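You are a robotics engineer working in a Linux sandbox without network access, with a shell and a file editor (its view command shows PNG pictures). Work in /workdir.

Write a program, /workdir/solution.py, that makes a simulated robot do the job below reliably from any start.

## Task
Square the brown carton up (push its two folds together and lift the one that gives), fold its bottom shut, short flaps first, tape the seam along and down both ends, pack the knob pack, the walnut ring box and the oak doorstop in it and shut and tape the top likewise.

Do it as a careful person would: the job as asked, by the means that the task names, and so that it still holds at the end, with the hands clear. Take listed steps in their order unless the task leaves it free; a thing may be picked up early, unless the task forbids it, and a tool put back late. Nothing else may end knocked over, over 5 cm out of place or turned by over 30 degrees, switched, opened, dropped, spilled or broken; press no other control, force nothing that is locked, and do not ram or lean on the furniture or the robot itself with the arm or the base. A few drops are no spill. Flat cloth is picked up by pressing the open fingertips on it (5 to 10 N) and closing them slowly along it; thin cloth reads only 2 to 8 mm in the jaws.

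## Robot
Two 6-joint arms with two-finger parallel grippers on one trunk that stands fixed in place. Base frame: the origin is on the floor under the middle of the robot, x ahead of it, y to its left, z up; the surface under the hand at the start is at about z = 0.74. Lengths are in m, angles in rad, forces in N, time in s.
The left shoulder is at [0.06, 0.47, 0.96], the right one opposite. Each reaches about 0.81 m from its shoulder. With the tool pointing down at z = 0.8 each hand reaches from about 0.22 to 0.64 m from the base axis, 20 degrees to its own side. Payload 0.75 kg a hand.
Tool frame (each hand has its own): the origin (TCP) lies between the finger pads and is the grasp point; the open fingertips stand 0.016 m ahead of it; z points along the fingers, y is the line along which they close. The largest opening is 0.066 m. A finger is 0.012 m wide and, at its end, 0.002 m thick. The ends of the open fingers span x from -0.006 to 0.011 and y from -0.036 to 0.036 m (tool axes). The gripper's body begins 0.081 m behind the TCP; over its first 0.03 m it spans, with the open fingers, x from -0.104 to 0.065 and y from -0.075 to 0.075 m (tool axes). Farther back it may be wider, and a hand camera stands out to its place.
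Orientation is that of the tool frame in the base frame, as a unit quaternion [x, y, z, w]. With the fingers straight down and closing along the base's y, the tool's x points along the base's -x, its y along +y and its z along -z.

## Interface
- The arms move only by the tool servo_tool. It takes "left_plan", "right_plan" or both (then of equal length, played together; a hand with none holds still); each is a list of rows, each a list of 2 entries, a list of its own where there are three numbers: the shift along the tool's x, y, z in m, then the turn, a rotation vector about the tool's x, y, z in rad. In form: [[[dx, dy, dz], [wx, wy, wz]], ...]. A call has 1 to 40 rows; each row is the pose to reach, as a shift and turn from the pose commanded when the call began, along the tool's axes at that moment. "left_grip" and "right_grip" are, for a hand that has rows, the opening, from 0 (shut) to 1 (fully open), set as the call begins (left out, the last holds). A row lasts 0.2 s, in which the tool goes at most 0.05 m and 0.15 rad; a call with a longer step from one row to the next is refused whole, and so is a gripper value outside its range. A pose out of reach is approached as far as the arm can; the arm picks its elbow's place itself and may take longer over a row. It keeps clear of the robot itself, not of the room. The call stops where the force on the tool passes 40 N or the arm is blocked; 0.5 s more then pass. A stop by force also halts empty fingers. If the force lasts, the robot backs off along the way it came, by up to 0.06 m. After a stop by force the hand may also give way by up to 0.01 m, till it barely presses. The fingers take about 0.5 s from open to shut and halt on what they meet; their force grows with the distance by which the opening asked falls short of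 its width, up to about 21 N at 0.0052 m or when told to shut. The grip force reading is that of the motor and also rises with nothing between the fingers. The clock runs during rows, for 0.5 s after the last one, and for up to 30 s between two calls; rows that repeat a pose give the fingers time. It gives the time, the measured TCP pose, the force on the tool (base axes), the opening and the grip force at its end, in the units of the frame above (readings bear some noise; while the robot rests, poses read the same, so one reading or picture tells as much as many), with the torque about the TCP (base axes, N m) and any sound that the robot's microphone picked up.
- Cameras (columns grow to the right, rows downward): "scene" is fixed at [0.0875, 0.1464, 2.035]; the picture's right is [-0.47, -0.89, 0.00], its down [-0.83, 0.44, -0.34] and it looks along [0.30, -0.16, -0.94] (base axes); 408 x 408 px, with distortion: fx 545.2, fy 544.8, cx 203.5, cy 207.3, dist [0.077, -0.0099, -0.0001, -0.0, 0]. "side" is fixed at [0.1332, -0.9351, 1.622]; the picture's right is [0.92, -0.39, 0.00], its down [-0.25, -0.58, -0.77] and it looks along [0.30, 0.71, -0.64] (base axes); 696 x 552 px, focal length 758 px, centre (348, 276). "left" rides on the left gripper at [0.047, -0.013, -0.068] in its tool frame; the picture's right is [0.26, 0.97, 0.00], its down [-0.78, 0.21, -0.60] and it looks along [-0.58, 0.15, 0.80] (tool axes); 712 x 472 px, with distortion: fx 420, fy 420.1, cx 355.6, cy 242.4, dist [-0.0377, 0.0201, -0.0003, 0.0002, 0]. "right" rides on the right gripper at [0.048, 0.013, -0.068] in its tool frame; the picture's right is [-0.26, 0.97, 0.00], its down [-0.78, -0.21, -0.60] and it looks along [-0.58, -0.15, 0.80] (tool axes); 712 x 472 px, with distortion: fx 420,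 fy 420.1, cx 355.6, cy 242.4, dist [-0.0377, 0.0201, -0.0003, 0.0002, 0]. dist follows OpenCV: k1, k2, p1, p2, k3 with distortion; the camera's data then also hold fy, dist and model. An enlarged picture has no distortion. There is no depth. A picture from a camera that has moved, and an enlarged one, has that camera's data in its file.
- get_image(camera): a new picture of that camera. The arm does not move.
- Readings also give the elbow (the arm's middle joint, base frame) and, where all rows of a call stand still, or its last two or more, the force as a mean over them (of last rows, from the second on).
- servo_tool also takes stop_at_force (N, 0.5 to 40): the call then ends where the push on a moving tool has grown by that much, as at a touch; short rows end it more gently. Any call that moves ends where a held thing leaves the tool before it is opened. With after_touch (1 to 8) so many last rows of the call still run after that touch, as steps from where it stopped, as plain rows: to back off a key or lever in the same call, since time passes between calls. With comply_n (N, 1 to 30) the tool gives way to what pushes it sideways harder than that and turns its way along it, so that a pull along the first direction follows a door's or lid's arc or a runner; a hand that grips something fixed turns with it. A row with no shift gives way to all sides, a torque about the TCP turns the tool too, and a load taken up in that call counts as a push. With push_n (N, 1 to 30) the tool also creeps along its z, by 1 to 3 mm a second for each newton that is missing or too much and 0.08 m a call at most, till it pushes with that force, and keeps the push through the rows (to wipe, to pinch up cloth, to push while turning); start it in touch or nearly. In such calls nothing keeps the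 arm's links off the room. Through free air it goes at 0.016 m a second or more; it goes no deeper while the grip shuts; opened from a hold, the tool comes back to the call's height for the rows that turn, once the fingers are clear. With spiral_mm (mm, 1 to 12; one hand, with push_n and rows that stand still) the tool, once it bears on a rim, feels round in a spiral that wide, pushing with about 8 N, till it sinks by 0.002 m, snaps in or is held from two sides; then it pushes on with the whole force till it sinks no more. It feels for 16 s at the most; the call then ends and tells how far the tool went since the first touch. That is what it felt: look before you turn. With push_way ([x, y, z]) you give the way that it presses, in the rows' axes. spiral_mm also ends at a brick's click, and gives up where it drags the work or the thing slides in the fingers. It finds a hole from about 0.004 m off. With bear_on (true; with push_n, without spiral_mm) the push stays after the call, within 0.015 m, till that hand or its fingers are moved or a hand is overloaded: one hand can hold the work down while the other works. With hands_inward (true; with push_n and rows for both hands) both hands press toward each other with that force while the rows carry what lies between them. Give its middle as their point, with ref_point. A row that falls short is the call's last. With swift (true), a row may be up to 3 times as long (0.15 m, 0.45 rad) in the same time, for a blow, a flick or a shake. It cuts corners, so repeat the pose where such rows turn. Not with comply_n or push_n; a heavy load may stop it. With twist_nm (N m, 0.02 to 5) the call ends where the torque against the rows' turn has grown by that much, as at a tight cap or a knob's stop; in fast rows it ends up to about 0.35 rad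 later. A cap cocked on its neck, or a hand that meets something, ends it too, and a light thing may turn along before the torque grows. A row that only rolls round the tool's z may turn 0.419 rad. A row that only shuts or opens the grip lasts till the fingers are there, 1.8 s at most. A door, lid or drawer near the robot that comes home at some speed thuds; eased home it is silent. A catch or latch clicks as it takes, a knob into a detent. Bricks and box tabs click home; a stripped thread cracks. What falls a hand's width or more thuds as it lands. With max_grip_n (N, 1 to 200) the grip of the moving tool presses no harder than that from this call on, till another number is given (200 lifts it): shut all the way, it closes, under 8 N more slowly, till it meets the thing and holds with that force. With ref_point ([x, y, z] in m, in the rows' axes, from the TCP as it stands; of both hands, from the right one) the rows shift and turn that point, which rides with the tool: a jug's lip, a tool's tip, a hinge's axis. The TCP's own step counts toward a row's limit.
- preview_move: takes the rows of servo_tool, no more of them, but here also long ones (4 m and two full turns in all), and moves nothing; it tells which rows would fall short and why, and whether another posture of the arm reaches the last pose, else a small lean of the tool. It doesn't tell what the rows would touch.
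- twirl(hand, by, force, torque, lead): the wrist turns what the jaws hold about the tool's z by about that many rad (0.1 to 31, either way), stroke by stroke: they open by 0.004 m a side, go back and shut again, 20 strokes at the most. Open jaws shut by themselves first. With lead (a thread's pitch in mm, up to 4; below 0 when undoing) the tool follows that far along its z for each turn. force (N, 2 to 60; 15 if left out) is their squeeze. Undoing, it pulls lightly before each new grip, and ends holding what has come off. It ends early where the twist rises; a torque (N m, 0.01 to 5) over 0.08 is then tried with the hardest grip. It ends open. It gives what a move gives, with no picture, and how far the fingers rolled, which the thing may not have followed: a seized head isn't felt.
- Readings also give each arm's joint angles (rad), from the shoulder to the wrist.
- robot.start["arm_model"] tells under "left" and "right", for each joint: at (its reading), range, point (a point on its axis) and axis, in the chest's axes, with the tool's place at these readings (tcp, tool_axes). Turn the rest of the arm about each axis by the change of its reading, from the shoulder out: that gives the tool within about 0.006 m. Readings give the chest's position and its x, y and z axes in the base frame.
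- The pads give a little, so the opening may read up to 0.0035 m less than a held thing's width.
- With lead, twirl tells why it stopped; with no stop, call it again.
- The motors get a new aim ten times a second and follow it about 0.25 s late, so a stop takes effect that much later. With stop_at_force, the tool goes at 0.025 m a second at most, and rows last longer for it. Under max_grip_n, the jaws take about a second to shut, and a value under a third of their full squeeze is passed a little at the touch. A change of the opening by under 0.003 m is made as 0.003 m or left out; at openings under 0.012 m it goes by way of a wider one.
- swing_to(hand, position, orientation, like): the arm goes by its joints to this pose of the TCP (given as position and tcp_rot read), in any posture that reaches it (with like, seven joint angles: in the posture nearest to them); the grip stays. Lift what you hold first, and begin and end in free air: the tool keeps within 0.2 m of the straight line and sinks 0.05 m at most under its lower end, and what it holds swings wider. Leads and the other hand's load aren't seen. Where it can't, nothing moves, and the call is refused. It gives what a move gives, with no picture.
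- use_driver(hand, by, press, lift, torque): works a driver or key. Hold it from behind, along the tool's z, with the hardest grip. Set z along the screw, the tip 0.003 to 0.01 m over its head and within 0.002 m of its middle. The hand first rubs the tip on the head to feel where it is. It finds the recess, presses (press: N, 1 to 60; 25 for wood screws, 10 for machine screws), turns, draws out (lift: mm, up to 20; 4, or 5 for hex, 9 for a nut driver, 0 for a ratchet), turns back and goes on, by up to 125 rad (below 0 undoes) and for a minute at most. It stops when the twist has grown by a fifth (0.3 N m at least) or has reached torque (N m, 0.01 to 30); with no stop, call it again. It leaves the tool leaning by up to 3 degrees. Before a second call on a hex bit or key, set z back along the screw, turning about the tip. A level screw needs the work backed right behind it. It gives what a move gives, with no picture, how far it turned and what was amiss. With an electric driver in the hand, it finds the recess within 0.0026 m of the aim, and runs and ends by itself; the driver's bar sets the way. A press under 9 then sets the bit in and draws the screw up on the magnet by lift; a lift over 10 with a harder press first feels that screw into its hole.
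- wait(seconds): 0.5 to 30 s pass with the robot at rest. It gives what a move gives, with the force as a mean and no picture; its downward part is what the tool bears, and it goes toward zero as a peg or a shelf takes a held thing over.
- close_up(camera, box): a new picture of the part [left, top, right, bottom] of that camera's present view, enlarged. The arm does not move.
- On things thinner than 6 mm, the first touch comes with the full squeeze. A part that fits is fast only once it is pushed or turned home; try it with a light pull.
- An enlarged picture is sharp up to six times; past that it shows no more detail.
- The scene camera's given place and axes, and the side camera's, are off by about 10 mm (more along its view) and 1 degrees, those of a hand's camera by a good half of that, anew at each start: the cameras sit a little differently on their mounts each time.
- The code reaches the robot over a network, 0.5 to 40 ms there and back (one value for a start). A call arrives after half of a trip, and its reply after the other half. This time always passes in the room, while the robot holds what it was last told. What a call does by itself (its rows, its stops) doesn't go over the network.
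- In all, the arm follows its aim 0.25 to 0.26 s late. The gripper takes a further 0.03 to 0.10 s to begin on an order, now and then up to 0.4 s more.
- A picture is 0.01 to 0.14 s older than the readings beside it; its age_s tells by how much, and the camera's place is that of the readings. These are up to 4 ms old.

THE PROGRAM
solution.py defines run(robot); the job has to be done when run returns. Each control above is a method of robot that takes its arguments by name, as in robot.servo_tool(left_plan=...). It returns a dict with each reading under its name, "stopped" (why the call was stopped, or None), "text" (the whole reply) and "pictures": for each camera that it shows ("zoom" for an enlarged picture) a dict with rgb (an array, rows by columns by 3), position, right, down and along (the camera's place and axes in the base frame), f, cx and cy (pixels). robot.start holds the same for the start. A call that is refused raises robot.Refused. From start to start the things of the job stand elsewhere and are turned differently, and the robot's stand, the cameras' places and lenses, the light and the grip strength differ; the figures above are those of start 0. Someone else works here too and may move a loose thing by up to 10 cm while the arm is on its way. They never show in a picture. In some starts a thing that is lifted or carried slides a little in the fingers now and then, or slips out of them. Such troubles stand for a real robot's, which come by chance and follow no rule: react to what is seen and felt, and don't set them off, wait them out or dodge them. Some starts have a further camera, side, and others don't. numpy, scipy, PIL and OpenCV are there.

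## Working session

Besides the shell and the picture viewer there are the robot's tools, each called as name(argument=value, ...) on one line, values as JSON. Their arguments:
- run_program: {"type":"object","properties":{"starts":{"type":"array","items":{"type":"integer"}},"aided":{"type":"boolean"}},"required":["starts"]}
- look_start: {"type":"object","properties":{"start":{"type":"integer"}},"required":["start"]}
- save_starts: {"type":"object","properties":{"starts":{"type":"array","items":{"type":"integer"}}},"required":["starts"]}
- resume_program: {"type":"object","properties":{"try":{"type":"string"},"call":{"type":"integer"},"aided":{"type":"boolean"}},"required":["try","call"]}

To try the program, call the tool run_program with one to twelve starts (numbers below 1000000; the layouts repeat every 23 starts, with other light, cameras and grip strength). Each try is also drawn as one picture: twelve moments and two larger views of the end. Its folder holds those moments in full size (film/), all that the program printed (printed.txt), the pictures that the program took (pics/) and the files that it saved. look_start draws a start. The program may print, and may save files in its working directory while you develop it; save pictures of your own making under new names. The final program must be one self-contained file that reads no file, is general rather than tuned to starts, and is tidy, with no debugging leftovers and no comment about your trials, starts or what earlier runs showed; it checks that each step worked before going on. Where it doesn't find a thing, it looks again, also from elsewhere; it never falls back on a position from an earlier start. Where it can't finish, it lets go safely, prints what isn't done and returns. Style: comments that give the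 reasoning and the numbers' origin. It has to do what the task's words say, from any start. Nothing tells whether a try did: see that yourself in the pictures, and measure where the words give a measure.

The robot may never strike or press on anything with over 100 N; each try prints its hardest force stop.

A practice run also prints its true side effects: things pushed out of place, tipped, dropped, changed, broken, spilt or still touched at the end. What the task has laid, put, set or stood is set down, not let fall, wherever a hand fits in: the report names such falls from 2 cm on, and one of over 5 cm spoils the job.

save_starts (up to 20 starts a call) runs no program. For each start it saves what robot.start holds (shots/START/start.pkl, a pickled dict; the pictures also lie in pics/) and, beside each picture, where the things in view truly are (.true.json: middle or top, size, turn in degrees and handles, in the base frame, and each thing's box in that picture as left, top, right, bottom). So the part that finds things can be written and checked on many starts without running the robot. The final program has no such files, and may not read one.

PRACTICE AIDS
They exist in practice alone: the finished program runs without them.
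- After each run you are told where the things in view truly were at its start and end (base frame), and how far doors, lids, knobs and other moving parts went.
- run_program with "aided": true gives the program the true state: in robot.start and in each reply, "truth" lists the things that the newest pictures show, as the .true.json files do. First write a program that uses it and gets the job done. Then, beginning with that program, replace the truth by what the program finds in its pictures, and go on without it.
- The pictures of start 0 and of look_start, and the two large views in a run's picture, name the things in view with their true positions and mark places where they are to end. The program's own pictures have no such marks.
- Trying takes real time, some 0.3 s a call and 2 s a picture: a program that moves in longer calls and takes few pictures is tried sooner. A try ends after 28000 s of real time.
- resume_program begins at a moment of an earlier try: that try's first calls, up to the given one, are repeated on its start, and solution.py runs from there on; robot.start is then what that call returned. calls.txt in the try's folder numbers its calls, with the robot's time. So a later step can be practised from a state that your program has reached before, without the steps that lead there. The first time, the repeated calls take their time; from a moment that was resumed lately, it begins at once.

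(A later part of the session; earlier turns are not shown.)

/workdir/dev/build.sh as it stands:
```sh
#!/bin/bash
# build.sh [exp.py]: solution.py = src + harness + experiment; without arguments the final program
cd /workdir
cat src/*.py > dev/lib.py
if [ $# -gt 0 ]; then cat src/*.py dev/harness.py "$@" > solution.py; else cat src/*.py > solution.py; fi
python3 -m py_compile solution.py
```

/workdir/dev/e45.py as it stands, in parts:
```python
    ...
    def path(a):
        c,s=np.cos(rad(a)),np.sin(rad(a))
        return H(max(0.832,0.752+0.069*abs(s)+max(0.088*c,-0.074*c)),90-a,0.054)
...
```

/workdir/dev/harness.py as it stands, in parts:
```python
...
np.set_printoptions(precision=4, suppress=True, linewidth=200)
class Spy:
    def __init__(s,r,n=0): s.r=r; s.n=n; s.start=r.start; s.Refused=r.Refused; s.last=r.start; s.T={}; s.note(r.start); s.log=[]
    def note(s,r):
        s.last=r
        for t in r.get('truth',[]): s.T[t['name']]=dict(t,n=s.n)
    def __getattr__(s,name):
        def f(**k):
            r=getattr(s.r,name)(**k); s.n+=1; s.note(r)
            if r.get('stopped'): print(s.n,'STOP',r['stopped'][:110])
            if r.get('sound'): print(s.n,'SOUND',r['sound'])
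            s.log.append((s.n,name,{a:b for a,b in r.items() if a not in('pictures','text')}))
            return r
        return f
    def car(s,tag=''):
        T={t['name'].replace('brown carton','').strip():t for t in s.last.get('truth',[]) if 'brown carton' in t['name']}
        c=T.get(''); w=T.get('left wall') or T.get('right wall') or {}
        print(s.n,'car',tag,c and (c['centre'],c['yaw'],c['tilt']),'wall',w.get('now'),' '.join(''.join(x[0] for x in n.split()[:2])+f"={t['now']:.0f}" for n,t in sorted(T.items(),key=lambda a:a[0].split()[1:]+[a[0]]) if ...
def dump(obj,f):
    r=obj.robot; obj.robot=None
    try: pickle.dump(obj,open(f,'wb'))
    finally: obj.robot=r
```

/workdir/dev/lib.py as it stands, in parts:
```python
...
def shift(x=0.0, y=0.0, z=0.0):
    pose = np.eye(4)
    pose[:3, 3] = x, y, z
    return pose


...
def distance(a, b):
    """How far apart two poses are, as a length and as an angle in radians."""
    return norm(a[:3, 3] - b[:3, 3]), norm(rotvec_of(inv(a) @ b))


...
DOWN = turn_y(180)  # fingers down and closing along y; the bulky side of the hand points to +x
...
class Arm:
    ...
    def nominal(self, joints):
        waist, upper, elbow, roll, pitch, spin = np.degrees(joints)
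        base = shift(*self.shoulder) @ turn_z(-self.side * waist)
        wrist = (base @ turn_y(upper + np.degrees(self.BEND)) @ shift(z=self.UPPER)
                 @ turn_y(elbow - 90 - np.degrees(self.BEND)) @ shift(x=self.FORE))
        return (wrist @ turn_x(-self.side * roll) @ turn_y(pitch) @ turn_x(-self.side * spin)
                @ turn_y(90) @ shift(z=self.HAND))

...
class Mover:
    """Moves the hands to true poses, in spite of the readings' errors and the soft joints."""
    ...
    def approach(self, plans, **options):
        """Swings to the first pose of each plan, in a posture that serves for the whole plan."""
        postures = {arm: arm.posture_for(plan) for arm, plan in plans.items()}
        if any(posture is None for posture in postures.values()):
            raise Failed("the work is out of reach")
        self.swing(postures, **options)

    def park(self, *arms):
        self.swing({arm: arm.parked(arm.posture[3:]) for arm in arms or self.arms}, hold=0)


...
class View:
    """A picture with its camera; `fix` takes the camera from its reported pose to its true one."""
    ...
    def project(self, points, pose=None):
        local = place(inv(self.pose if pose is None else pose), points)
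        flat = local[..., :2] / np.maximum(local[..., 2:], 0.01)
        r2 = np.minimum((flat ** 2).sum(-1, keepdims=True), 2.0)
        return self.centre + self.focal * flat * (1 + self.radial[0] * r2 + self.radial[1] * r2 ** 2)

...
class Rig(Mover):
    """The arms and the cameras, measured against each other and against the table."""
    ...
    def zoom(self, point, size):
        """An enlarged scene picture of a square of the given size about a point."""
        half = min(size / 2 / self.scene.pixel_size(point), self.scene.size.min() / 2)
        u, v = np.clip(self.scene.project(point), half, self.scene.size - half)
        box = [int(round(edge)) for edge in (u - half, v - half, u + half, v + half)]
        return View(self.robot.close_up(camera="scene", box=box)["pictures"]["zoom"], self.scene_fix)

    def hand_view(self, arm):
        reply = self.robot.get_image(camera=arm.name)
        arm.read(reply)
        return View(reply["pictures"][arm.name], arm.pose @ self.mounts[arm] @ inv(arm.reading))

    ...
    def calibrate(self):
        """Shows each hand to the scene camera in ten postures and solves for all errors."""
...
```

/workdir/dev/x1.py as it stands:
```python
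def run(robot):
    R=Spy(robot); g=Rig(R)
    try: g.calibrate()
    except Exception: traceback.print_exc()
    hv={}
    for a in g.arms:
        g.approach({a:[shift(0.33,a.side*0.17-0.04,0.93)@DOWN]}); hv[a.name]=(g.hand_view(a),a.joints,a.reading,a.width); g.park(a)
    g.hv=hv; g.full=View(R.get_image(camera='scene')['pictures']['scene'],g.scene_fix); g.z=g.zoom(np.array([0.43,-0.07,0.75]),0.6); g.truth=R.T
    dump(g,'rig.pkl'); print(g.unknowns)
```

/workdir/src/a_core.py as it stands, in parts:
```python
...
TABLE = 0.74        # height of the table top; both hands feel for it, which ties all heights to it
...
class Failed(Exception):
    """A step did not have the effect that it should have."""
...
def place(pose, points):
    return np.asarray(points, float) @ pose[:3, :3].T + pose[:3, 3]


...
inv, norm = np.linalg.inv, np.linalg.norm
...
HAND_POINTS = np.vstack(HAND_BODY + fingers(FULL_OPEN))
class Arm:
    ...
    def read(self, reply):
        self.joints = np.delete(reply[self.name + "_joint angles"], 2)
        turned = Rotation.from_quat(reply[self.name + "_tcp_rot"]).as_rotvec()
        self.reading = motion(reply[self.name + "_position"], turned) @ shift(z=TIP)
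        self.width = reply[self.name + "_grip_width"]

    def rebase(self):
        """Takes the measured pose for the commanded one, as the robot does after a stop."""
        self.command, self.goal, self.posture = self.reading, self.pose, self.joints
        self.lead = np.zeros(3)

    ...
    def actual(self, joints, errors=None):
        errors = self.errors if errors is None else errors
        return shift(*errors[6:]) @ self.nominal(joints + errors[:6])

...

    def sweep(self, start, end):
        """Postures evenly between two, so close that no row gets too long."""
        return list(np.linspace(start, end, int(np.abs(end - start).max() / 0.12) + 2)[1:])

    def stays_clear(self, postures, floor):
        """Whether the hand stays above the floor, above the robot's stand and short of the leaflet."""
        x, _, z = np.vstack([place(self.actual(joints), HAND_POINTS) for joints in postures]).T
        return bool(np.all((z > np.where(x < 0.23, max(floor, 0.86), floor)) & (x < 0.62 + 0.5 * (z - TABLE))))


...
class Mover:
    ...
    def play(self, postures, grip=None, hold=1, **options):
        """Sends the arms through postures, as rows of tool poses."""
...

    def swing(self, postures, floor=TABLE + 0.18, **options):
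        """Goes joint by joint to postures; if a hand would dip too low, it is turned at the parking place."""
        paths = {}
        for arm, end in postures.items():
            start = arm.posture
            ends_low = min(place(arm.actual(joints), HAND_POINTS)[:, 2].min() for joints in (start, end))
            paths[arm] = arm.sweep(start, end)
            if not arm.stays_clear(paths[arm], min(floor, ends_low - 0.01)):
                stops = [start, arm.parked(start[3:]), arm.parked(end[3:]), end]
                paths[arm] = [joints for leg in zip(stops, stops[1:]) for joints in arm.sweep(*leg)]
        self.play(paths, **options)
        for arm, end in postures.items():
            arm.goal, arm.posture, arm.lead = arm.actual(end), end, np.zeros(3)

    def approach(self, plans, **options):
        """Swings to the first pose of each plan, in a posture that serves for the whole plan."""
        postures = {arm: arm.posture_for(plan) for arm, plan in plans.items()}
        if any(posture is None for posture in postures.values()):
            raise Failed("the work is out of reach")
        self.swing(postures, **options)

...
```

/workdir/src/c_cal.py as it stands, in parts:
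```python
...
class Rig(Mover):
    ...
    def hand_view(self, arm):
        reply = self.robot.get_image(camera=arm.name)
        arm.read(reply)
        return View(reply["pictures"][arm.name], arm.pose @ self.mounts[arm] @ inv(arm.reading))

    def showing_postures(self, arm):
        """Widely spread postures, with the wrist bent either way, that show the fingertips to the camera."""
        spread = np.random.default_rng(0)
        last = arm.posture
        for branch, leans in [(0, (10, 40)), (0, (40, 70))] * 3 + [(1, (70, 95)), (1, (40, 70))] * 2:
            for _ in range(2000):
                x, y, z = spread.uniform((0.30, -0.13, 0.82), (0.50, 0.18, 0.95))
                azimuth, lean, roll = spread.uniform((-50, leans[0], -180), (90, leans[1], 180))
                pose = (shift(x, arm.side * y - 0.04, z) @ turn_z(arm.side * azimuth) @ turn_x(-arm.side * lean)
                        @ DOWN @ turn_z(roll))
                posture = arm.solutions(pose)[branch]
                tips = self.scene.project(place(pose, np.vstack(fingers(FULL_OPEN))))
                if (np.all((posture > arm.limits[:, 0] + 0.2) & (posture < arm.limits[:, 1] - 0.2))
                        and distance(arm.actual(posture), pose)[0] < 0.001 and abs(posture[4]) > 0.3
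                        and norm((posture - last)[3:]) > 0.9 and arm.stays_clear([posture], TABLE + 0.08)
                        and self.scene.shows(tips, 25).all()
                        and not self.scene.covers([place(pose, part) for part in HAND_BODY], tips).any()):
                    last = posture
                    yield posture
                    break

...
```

```bash
cd /workdir && python3 - <<'E'
s=open('src/c_cal.py').read()
s=s.replace('''        reply = self.robot.get_image(camera=arm.name)
        arm.read(reply)
        return View(reply["pictures"][arm.name], arm.pose @ self.mounts[arm] @ inv(arm.reading))''','''        picture = self.robot.get_image(camera=arm.name)["pictures"][arm.name]
        return View(picture, arm.pose @ self.mounts[arm] @ inv(arm.reading))''')
s=s.replace("for _ in range(2000):","for _ in range(600):")
open('src/c_cal.py','w').write(s)
s=open('src/a_core.py').read()
a=s.index('    def swing(self'); b=s.index('    def approach')
s=s[:a]+'''    def swing(self, postures, floor=TABLE + 0.18, **options):
        """Goes joint by joint to postures, by way of the parking place where the direct way is unsafe."""
        self.play({arm: arm.route(arm.posture, end, floor) for arm, end in postures.items()}, **options)
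        for arm, end in postures.items():
            arm.goal, arm.posture, arm.lead = arm.actual(end), end, np.zeros(3)
            if np.abs(arm.joints - end).max() > 0.5:
                arm.rebase()
                raise Failed(f"the {arm.name} arm ended in another posture")

'''+s[b:]
a=s.index('    def sweep(self'); b=s.index('    def stays_clear')
s=s[:a]+'''    def route(self, start, end, floor):
        """Postures from start to end, so close to each other that the robot follows the same joint path."""
        def through(*stops):
            return [joints for a, b in zip(stops, stops[1:])
                    for joints in np.linspace(a, b, int(np.abs(b - a).max() / 0.12) + 2)[1:]]

        lowest = min(place(self.actual(joints), HAND_POINTS)[:, 2].min() for joints in (start, end))
        if start[4] * end[4] > 0 and self.stays_clear(through(start, end), min(floor, lowest - 0.01)):
            return through(start, end)
        # A straight wrist leaves its two rolling joints undefined, so they turn only while it is bent.
        bent = np.copysign(1.0, start[4])
        wrists = [start[3:], (start[3], bent, start[5]), (end[3], bent, end[5]), end[3:]]
        return through(start, *map(self.parked, wrists), end)

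'''+s[b:]
open('src/a_core.py','w').write(s)
E
dev/build.sh dev/x1.py
```

```text
(no output)
```

run_program(starts=[4,17], aided=true)

```text
start 4: the program crashed; ended at 134 s after 34 calls; force stops 0; side effects: none; picture: runs/065_start4/film.png
truly, at the start (base frame, m): brown carton middle [0.466, -0.102, 0.742], turned -105.0 degrees; knob pack middle [0.434, 0.086, 0.756], turned 160.0 degrees; brown carton inside top [0.426, -0.091, 0.808], turned -105.0 degrees; walnut ring box middle [0.313, -0.013, 0.759], turned -89.0 degrees; oak doorstop middle [0.51, 0.171, 0.757], turned 7.0 degrees; brown carton back bottom flap middle [0.354, -0.206, 0.75], turned to 0.0 degrees (shut 90.0, open 0.0); brown carton back wall middle [0.432, -0.227, 0.75], turned to 178.0 degrees (shut 90.0, open 0.0); brown carton left bottom flap middle [0.4, -0.052, 0.748], turned to 0.0 degrees (shut 90.0, open 0.0); brown carton back top flap middle [0.511, -0.249, 0.75], turned to 0.0 degrees (shut 90.0, open 0.0); brown carton front bottom flap middle [0.388, -0.08, 0.742], turned to 0.0 degrees (shut 90.0, open 0.0); brown carton left wall middle [0.474, -0.073, 0.748], turned to 2.0 degrees (shut 90.0, open 0.0); brown carton front top flap middle [0.545, -0.123, 0.742], turned to 0.0 degrees (shut 90.0, open 0.0); brown carton left top flap middle [0.549, -0.093, 0.748], turned to 0.0 degrees (shut 90.0, open 0.0); red tape gun middle [0.458, -0.458, 0.769], turned 14.0 degrees; carton leaflet middle [0.751, -0.161, 0.873], turned -92.0 degrees
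truly, at the end (base frame, m): brown carton middle [0.466, -0.102, 0.742], turned -105.0 degrees; knob pack middle [0.434, 0.086, 0.756], turned 160.0 degrees; brown carton inside top [0.426, -0.091, 0.808], turned -105.0 degrees; walnut ring box middle [0.313, -0.013, 0.759], turned -89.0 degrees; oak doorstop middle [0.51, 0.171, 0.757], turned 7.0 degrees
truly, parts that move: brown carton back bottom flap turns from 90 (shut) to 0 (open) degrees: 0 at the start, 0 to 0 on the way, 0 at the end; brown carton back wall turns from 90 (shut) to 0 (open) degrees: 178 at the start, 178 to 178 on the way, 178 at the end; brown carton left bottom flap turns from 90 (shut) to 0 (open) degrees: 0 at the start, 0 to 0 on the way, 0 at the end; brown carton back top flap turns from 90 (shut) to 0 (open) degrees: 0 at the start, 0 to 0 on the way, 0 at the end; brown carton front bottom flap turns from 90 (shut) to 0 (open) degrees: 0 at the start, 0 to 0 on the way, 0 at the end; brown carton left wall turns from 90 (shut) to 0 (open) degrees: 2 at the start, 2 to 2 on the way, 2 at the end; brown carton front top flap turns from 90 (shut) to 0 (open) degrees: 0 at the start, 0 to 0 on the way, 0 at the end; brown carton left top flap turns from 90 (shut) to 0 (open) degrees: 0 at the start, 0 to 0 on the way, 0 at the end
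Traceback (most recent call last):
  File "solution.py", line 586, in run
    try: g.calibrate()
         ~~~~~~~~~~~^^
  File "solution.py", line 502, in calibrate
    self.swing({arm: posture}, floor=TABLE + 0.08, hold=2)
    ~~~~~~~~~~^^^^^^^^^^^^^^^^^^^^^^^^^^^^^^^^^^^^^^^^^^^^
  File "solution.py", line 297, in swing
    self.play({arm: arm.route(arm.posture, end, floor) for arm, end in postures.items()}, **options)
    ~~~~~~~~~^^^^^^^^^^^^^^^^^^^^^^^^^^^^^^^^^^^^^^^^^^^^^^^^^^^^^^^^^^^^^^^^^^^^^^^^^^^^^^^^^^^^^^^
  File "solution.py", line 263, in play
    raise Failed(trouble)
<run_path>.Failed: row 14 (row 14: the arm can't take that pose from this posture; short by 0.01 m and 0.052 rad)
Traceback (most recent call last):
  File "solution.py", line 590, in run
    g.approach({a:[shift(0.33,a.side*0.17-0.04,0.93)@DOWN]}); hv[a.name]=(g.hand_view(a),a.joints,a.reading,a.width); g.park(a)
    ~~~~~~~~~~^^^^^^^^^^^^^^^^^^^^^^^^^^^^^^^^^^^^^^^^^^^^^^
  File "solution.py", line 309, in approach
    self.swing(postures, **options)
    ~~~~~~~~~~^^^^^^^^^^^^^^^^^^^^^
  File "solution.py", line 297, in swing
    self.play({arm: arm.route(arm.posture, end, floor) for arm, end in postures.items()}, **options)
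    ~~~~~~~~~^^^^^^^^^^^^^^^^^^^^^^^^^^^^^^^^^^^^^^^^^^^^^^^^^^^^^^^^^^^^^^^^^^^^^^^^^^^^^^^^^^^^^^^
  File "solution.py", line 263, in play
    raise Failed(trouble)
<run_path>.Failed: row 35 (row 35: the arm can't take that pose from this posture; short by 0.009 m and 0.052 rad)

start 17: the program crashed; ended at 69 s after 25 calls; force stops 0; side effects: none; picture: runs/065_start17/film.png
truly, at the start (base frame, m): brown carton middle [0.412, -0.168, 0.742], turned -92.0 degrees; knob pack middle [0.593, -0.142, 0.756], turned 108.0 degrees; brown carton inside top [0.37, -0.167, 0.808], turned -92.0 degrees; walnut ring box middle [0.308, 0.076, 0.759], turned 121.0 degrees; oak doorstop middle [0.498, 0.006, 0.757], turned -101.0 degrees; brown carton right top flap middle [0.482, -0.331, 0.744], turned to -0.0 degrees (shut 90.0, open 0.0); brown carton back top flap middle [0.488, -0.302, 0.75], turned to 0.0 degrees (shut 90.0, open 0.0); red tape gun middle [0.468, -0.485, 0.769], turned 1.0 degrees; brown carton right wall middle [0.405, -0.328, 0.744], turned to 2.0 degrees (shut 90.0, open 0.0); brown carton back wall middle [0.406, -0.298, 0.75], turned to 178.0 degrees (shut 90.0, open 0.0); brown carton right bottom flap middle [0.328, -0.325, 0.744], turned to -0.0 degrees (shut 90.0, open 0.0); brown carton back bottom flap middle [0.325, -0.295, 0.75], turned to 0.0 degrees (shut 90.0, open 0.0); brown carton front top flap middle [0.493, -0.172, 0.742], turned to 0.0 degrees (shut 90.0, open 0.0); brown carton left top flap middle [0.49, -0.142, 0.748], turned to 0.0 degrees (shut 90.0, open 0.0); carton leaflet middle [0.75, -0.249, 0.873], turned -89.0 degrees; brown carton left wall middle [0.413, -0.138, 0.748], turned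 to 2.0 degrees (shut 90.0, open 0.0)
truly, at the end (base frame, m): brown carton middle [0.412, -0.168, 0.742], turned -92.0 degrees; knob pack middle [0.593, -0.142, 0.756], turned 108.0 degrees; brown carton inside top [0.37, -0.167, 0.808], turned -92.0 degrees; walnut ring box middle [0.308, 0.076, 0.759], turned 121.0 degrees; oak doorstop middle [0.498, 0.006, 0.757], turned -101.0 degrees; red tape gun middle [0.468, -0.485, 0.769], turned 1.0 degrees; brown carton right wall middle [0.405, -0.328, 0.744], turned to 2.0 degrees (shut 90.0, open 0.0); brown carton right bottom flap middle [0.328, -0.325, 0.744], turned to -0.0 degrees (shut 90.0, open 0.0); brown carton back wall middle [0.406, -0.298, 0.75], turned to 178.0 degrees (shut 90.0, open 0.0); brown carton back bottom flap middle [0.325, -0.295, 0.75], turned to 0.0 degrees (shut 90.0, open 0.0); brown carton right top flap middle [0.482, -0.331, 0.744], turned to -0.0 degrees (shut 90.0, open 0.0); brown carton back top flap middle [0.488, -0.302, 0.75], turned to 0.0 degrees (shut 90.0, open 0.0)
truly, parts that move: brown carton right top flap turns from 90 (shut) to 0 (open) degrees: -0 at the start, -0 to -0 on the way, -0 at the end; brown carton back top flap turns from 90 (shut) to 0 (open) degrees: 0 at the start, 0 to 0 on the way, 0 at the end; brown carton right wall turns from 90 (shut) to 0 (open) degrees: 2 at the start, 2 to 2 on the way, 2 at the end; brown carton back wall turns from 90 (shut) to 0 (open) degrees: 178 at the start, 178 to 178 on the way, 178 at the end; brown carton right bottom flap turns from 90 (shut) to 0 (open) degrees: -0 at the start, -0 to -0 on the way, -0 at the end; brown carton back bottom flap turns from 90 (shut) to 0 (open) degrees: 0 at the start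, 0 to 0 on the way, 0 at the end; brown carton front top flap turns from 90 (shut) to 0 (open) degrees: 0 at the start, 0 to 0 on the way, 0 at the end; brown carton left top flap turns from 90 (shut) to 0 (open) degrees: 0 at the start, 0 to 0 on the way, 0 at the end
Traceback (most recent call last):
  File "solution.py", line 586, in run
    try: g.calibrate()
         ~~~~~~~~~~~^^
  File "solution.py", line 502, in calibrate
    self.swing({arm: posture}, floor=TABLE + 0.08, hold=2)
    ~~~~~~~~~~^^^^^^^^^^^^^^^^^^^^^^^^^^^^^^^^^^^^^^^^^^^^
  File "solution.py", line 297, in swing
    self.play({arm: arm.route(arm.posture, end, floor) for arm, end in postures.items()}, **options)
    ~~~~~~~~~^^^^^^^^^^^^^^^^^^^^^^^^^^^^^^^^^^^^^^^^^^^^^^^^^^^^^^^^^^^^^^^^^^^^^^^^^^^^^^^^^^^^^^^
  File "solution.py", line 263, in play
    raise Failed(trouble)
<run_path>.Failed: row 3 (row 3: the arm can't take that pose from this posture; short by 0.02 m and 0.105 rad)
Traceback (most recent call last):
  File "solution.py", line 592, in run
    dump(g,'rig.pkl'); print(g.unknowns)
    ~~~~^^^^^^^^^^^^^
  File "solution.py", line 582, in dump
    try: pickle.dump(obj,open(f,'wb'))
         ~~~~~~~~~~~^^^^^^^^^^^^^^^^^^
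_pickle.PicklingError: Can't pickle <class '<run_path>.Rig'>: import of module '<run_path>' failed
```

```bash
cd /workdir && python3 - <<'E'
s=open('dev/harness.py').read()
s=s.replace("class Spy:","import sys,types\ndef _reg():\n    m=types.ModuleType(__name__); m.__dict__.update(globals()); sys.modules[__name__]=m\nclass Spy:")
s=s.replace("    r=obj.robot; obj.robot=None\n","    _reg(); r=obj.robot; obj.robot=None\n")
s+='''def load(f,robot=None):
    _reg(); o=pickle.load(open(f,'rb')); o.robot=robot; return o
_play=Mover.play
def _dplay(s,postures,**k):
    n0=s.robot.n
    try: _play(s,postures,**k)
    except Failed as e:
        print(s.robot.n,'PLAY',str(e)[:130])
        if 'row' in str(e) and 'force' not in str(e):
            for a,P in postures.items():
                P=np.array(P); i=np.argmin([distance(a.nominal(q),a.reading)[1]+5*distance(a.nominal(q),a.reading)[0] for q in P]); print('   ',a.name,i,len(P),'plan',P[i],'read',a.joints)
        raise
Mover.play=_dplay
'''
open('dev/harness.py','w').write(s)
E
cat > dev/ld.py <<'E'
import sys,pickle,glob,time; sys.path.insert(0,'/workdir/dev')
import lib; from lib import *
sys.modules['<run_path>']=lib
np.set_printoptions(precision=3, suppress=True, linewidth=200)
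def load(p): return pickle.load(open(sorted(glob.glob('/workdir/runs/'+p))[-1],'rb'))
def tile(ims,cols,w):
    ims=[cv2.resize(np.uint8(np.clip(i,0,255)),(w,int(w*ims[0].shape[0]/ims[0].shape[1])),interpolation=cv2.INTER_AREA) for i in ims]
    ims+=[ims[0]*0]*(-len(ims)%cols)
    cv2.imwrite('/workdir/dev/m.png',np.vstack([np.hstack(ims[i:i+cols]) for i in range(0,len(ims),cols)])[...,::-1])
def draw(view,solids,found=(),k=1,col=(0,255,0),im=None):
    im=cv2.resize(view.rgb,None,fx=k,fy=k,interpolation=cv2.INTER_CUBIC).clip(0,255).astype(np.uint8) if im is None else im
    for s in solids: cv2.polylines(im,[cv2.convexHull(np.int32(((view.project(s)+.5)*k-.5)*16))],True,col,1,cv2.LINE_AA,4)
    for p in found: cv2.circle(im,tuple(np.int32((p+.5)*k)),1,(255,0,0),-1)
    return im
E
cat > dev/x1.py <<'E'
def run(robot):
    R=Spy(robot); g=Rig(R); g.hv={}
    try:
        for a in g.arms:
            g.approach({a:[shift(0.33,a.side*0.17-0.04,0.93)@DOWN]}); g.hv[a.name]=(g.hand_view(a),a.joints,a.reading,a.width); g.park(a)
        g.full=View(R.get_image(camera='scene')['pictures']['scene'],g.scene_fix); g.z=g.zoom(np.array([0.43,-0.07,0.75]),0.6); g.truth=dict(R.T)
        g.calibrate(); print(g.unknowns)
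    except Failed as e: print(e)
    dump(g,'rig.pkl')
E
dev/build.sh dev/x1.py
```

```text
(no output)
```

run_program(starts=[17], aided=true)

```text
start 17: the program ran to its end; ended at 61 s after 25 calls; force stops 0; side effects: none; picture: runs/066_start17/film.png
truly, at the start (base frame, m): brown carton middle [0.412, -0.168, 0.742], turned -92.0 degrees; knob pack middle [0.593, -0.142, 0.756], turned 108.0 degrees; brown carton inside top [0.37, -0.167, 0.808], turned -92.0 degrees; walnut ring box middle [0.308, 0.076, 0.759], turned 121.0 degrees; oak doorstop middle [0.498, 0.006, 0.757], turned -101.0 degrees; brown carton right top flap middle [0.482, -0.331, 0.744], turned to -0.0 degrees (shut 90.0, open 0.0); brown carton back top flap middle [0.488, -0.302, 0.75], turned to 0.0 degrees (shut 90.0, open 0.0); red tape gun middle [0.468, -0.485, 0.769], turned 1.0 degrees; brown carton right wall middle [0.405, -0.328, 0.744], turned to 2.0 degrees (shut 90.0, open 0.0); brown carton back wall middle [0.406, -0.298, 0.75], turned to 178.0 degrees (shut 90.0, open 0.0); brown carton right bottom flap middle [0.328, -0.325, 0.744], turned to -0.0 degrees (shut 90.0, open 0.0); brown carton back bottom flap middle [0.325, -0.295, 0.75], turned to 0.0 degrees (shut 90.0, open 0.0); brown carton front top flap middle [0.493, -0.172, 0.742], turned to 0.0 degrees (shut 90.0, open 0.0); brown carton left top flap middle [0.49, -0.142, 0.748], turned to 0.0 degrees (shut 90.0, open 0.0); carton leaflet middle [0.75, -0.249, 0.873], turned -89.0 degrees; brown carton left wall middle [0.413, -0.138, 0.748], turned to 2.0 degrees (shut 90.0, open 0.0)
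truly, at the end (base frame, m): brown carton middle [0.412, -0.168, 0.742], turned -92.0 degrees; knob pack middle [0.593, -0.142, 0.756], turned 108.0 degrees; brown carton inside top [0.37, -0.167, 0.808], turned -92.0 degrees; walnut ring box middle [0.308, 0.076, 0.759], turned 121.0 degrees; oak doorstop middle [0.498, 0.006, 0.757], turned -101.0 degrees; red tape gun middle [0.468, -0.485, 0.769], turned 1.0 degrees; brown carton right bottom flap middle [0.328, -0.325, 0.744], turned to -0.0 degrees (shut 90.0, open 0.0); brown carton right wall middle [0.405, -0.328, 0.744], turned to 2.0 degrees (shut 90.0, open 0.0); brown carton back wall middle [0.406, -0.298, 0.75], turned to 178.0 degrees (shut 90.0, open 0.0); brown carton back bottom flap middle [0.325, -0.295, 0.75], turned to 0.0 degrees (shut 90.0, open 0.0); brown carton right top flap middle [0.482, -0.331, 0.744], turned to -0.0 degrees (shut 90.0, open 0.0); brown carton back top flap middle [0.488, -0.302, 0.75], turned to 0.0 degrees (shut 90.0, open 0.0)
truly, parts that move: brown carton right top flap turns from 90 (shut) to 0 (open) degrees: -0 at the start, -0 to -0 on the way, -0 at the end; brown carton back top flap turns from 90 (shut) to 0 (open) degrees: 0 at the start, 0 to 0 on the way, 0 at the end; brown carton right wall turns from 90 (shut) to 0 (open) degrees: 2 at the start, 2 to 2 on the way, 2 at the end; brown carton back wall turns from 90 (shut) to 0 (open) degrees: 178 at the start, 178 to 178 on the way, 178 at the end; brown carton right bottom flap turns from 90 (shut) to 0 (open) degrees: -0 at the start, -0 to -0 on the way, -0 at the end; brown carton back bottom flap turns from 90 (shut) to 0 (open) degrees: 0 at the start, 0 to 0 on the way, 0 at the end; brown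 carton front top flap turns from 90 (shut) to 0 (open) degrees: 0 at the start, 0 to 0 on the way, 0 at the end; brown carton left top flap turns from 90 (shut) to 0 (open) degrees: 0 at the start, 0 to 0 on the way, 0 at the end
25 PLAY row 3 (row 3: the arm can't take that pose from this posture; short by 0.019 m and 0.105 rad)
    left 32 53 plan [-0.25   -0.45    1.95   -0.2961  0.0475  1.9922] read [-0.269 -0.447  1.96   0.009  0.03   1.717]
row 3 (row 3: the arm can't take that pose from this posture; short by 0.019 m and 0.105 rad)
```

```bash
cd /workdir; ls; ls src dev; wc -l src/*
```

```text
__pycache__
dev
pics
runs
shots
solution.py
src
start0
dev:
base.py
build.sh
cam.py
e1.py
e10.py
e11.py
e12.py
e13.py
e14.py
e15.py
e16.py
e17.py
e18.py
e19.py
e2.py
e20.py
e21.py
e22.py
e23.py
e24.py
e25.py
e26.py
e27.py
e28.py
e29.py
e3.py
e30.py
e31.py
e32.py
e33.py
e34.py
e35.py
e36.py
e37.py
e38.py
e39.py
e4.py
e40.py
e41.py
e42.py
e43.py
e44.py
e45.py
e46.py
e5.py
e6.py
e7.py
e8.py
e9.py
fite.py
fitk.py
fitt.py
harness.py
kin.py
lastm.sh
ld.py
lib.py
m.png
m1.png
mk.sh
mont.py
rect.py
t1.py
t2.py
t3.py
t4.py
t5.py
t6.py
t7.py
t8.py
tab.py
tru.py
txt.py
x1.py

src:
a_core.py
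b_view.py
c_cal.py
  312 src/a_core.py
  128 src/b_view.py
  117 src/c_cal.py
  557 total
```

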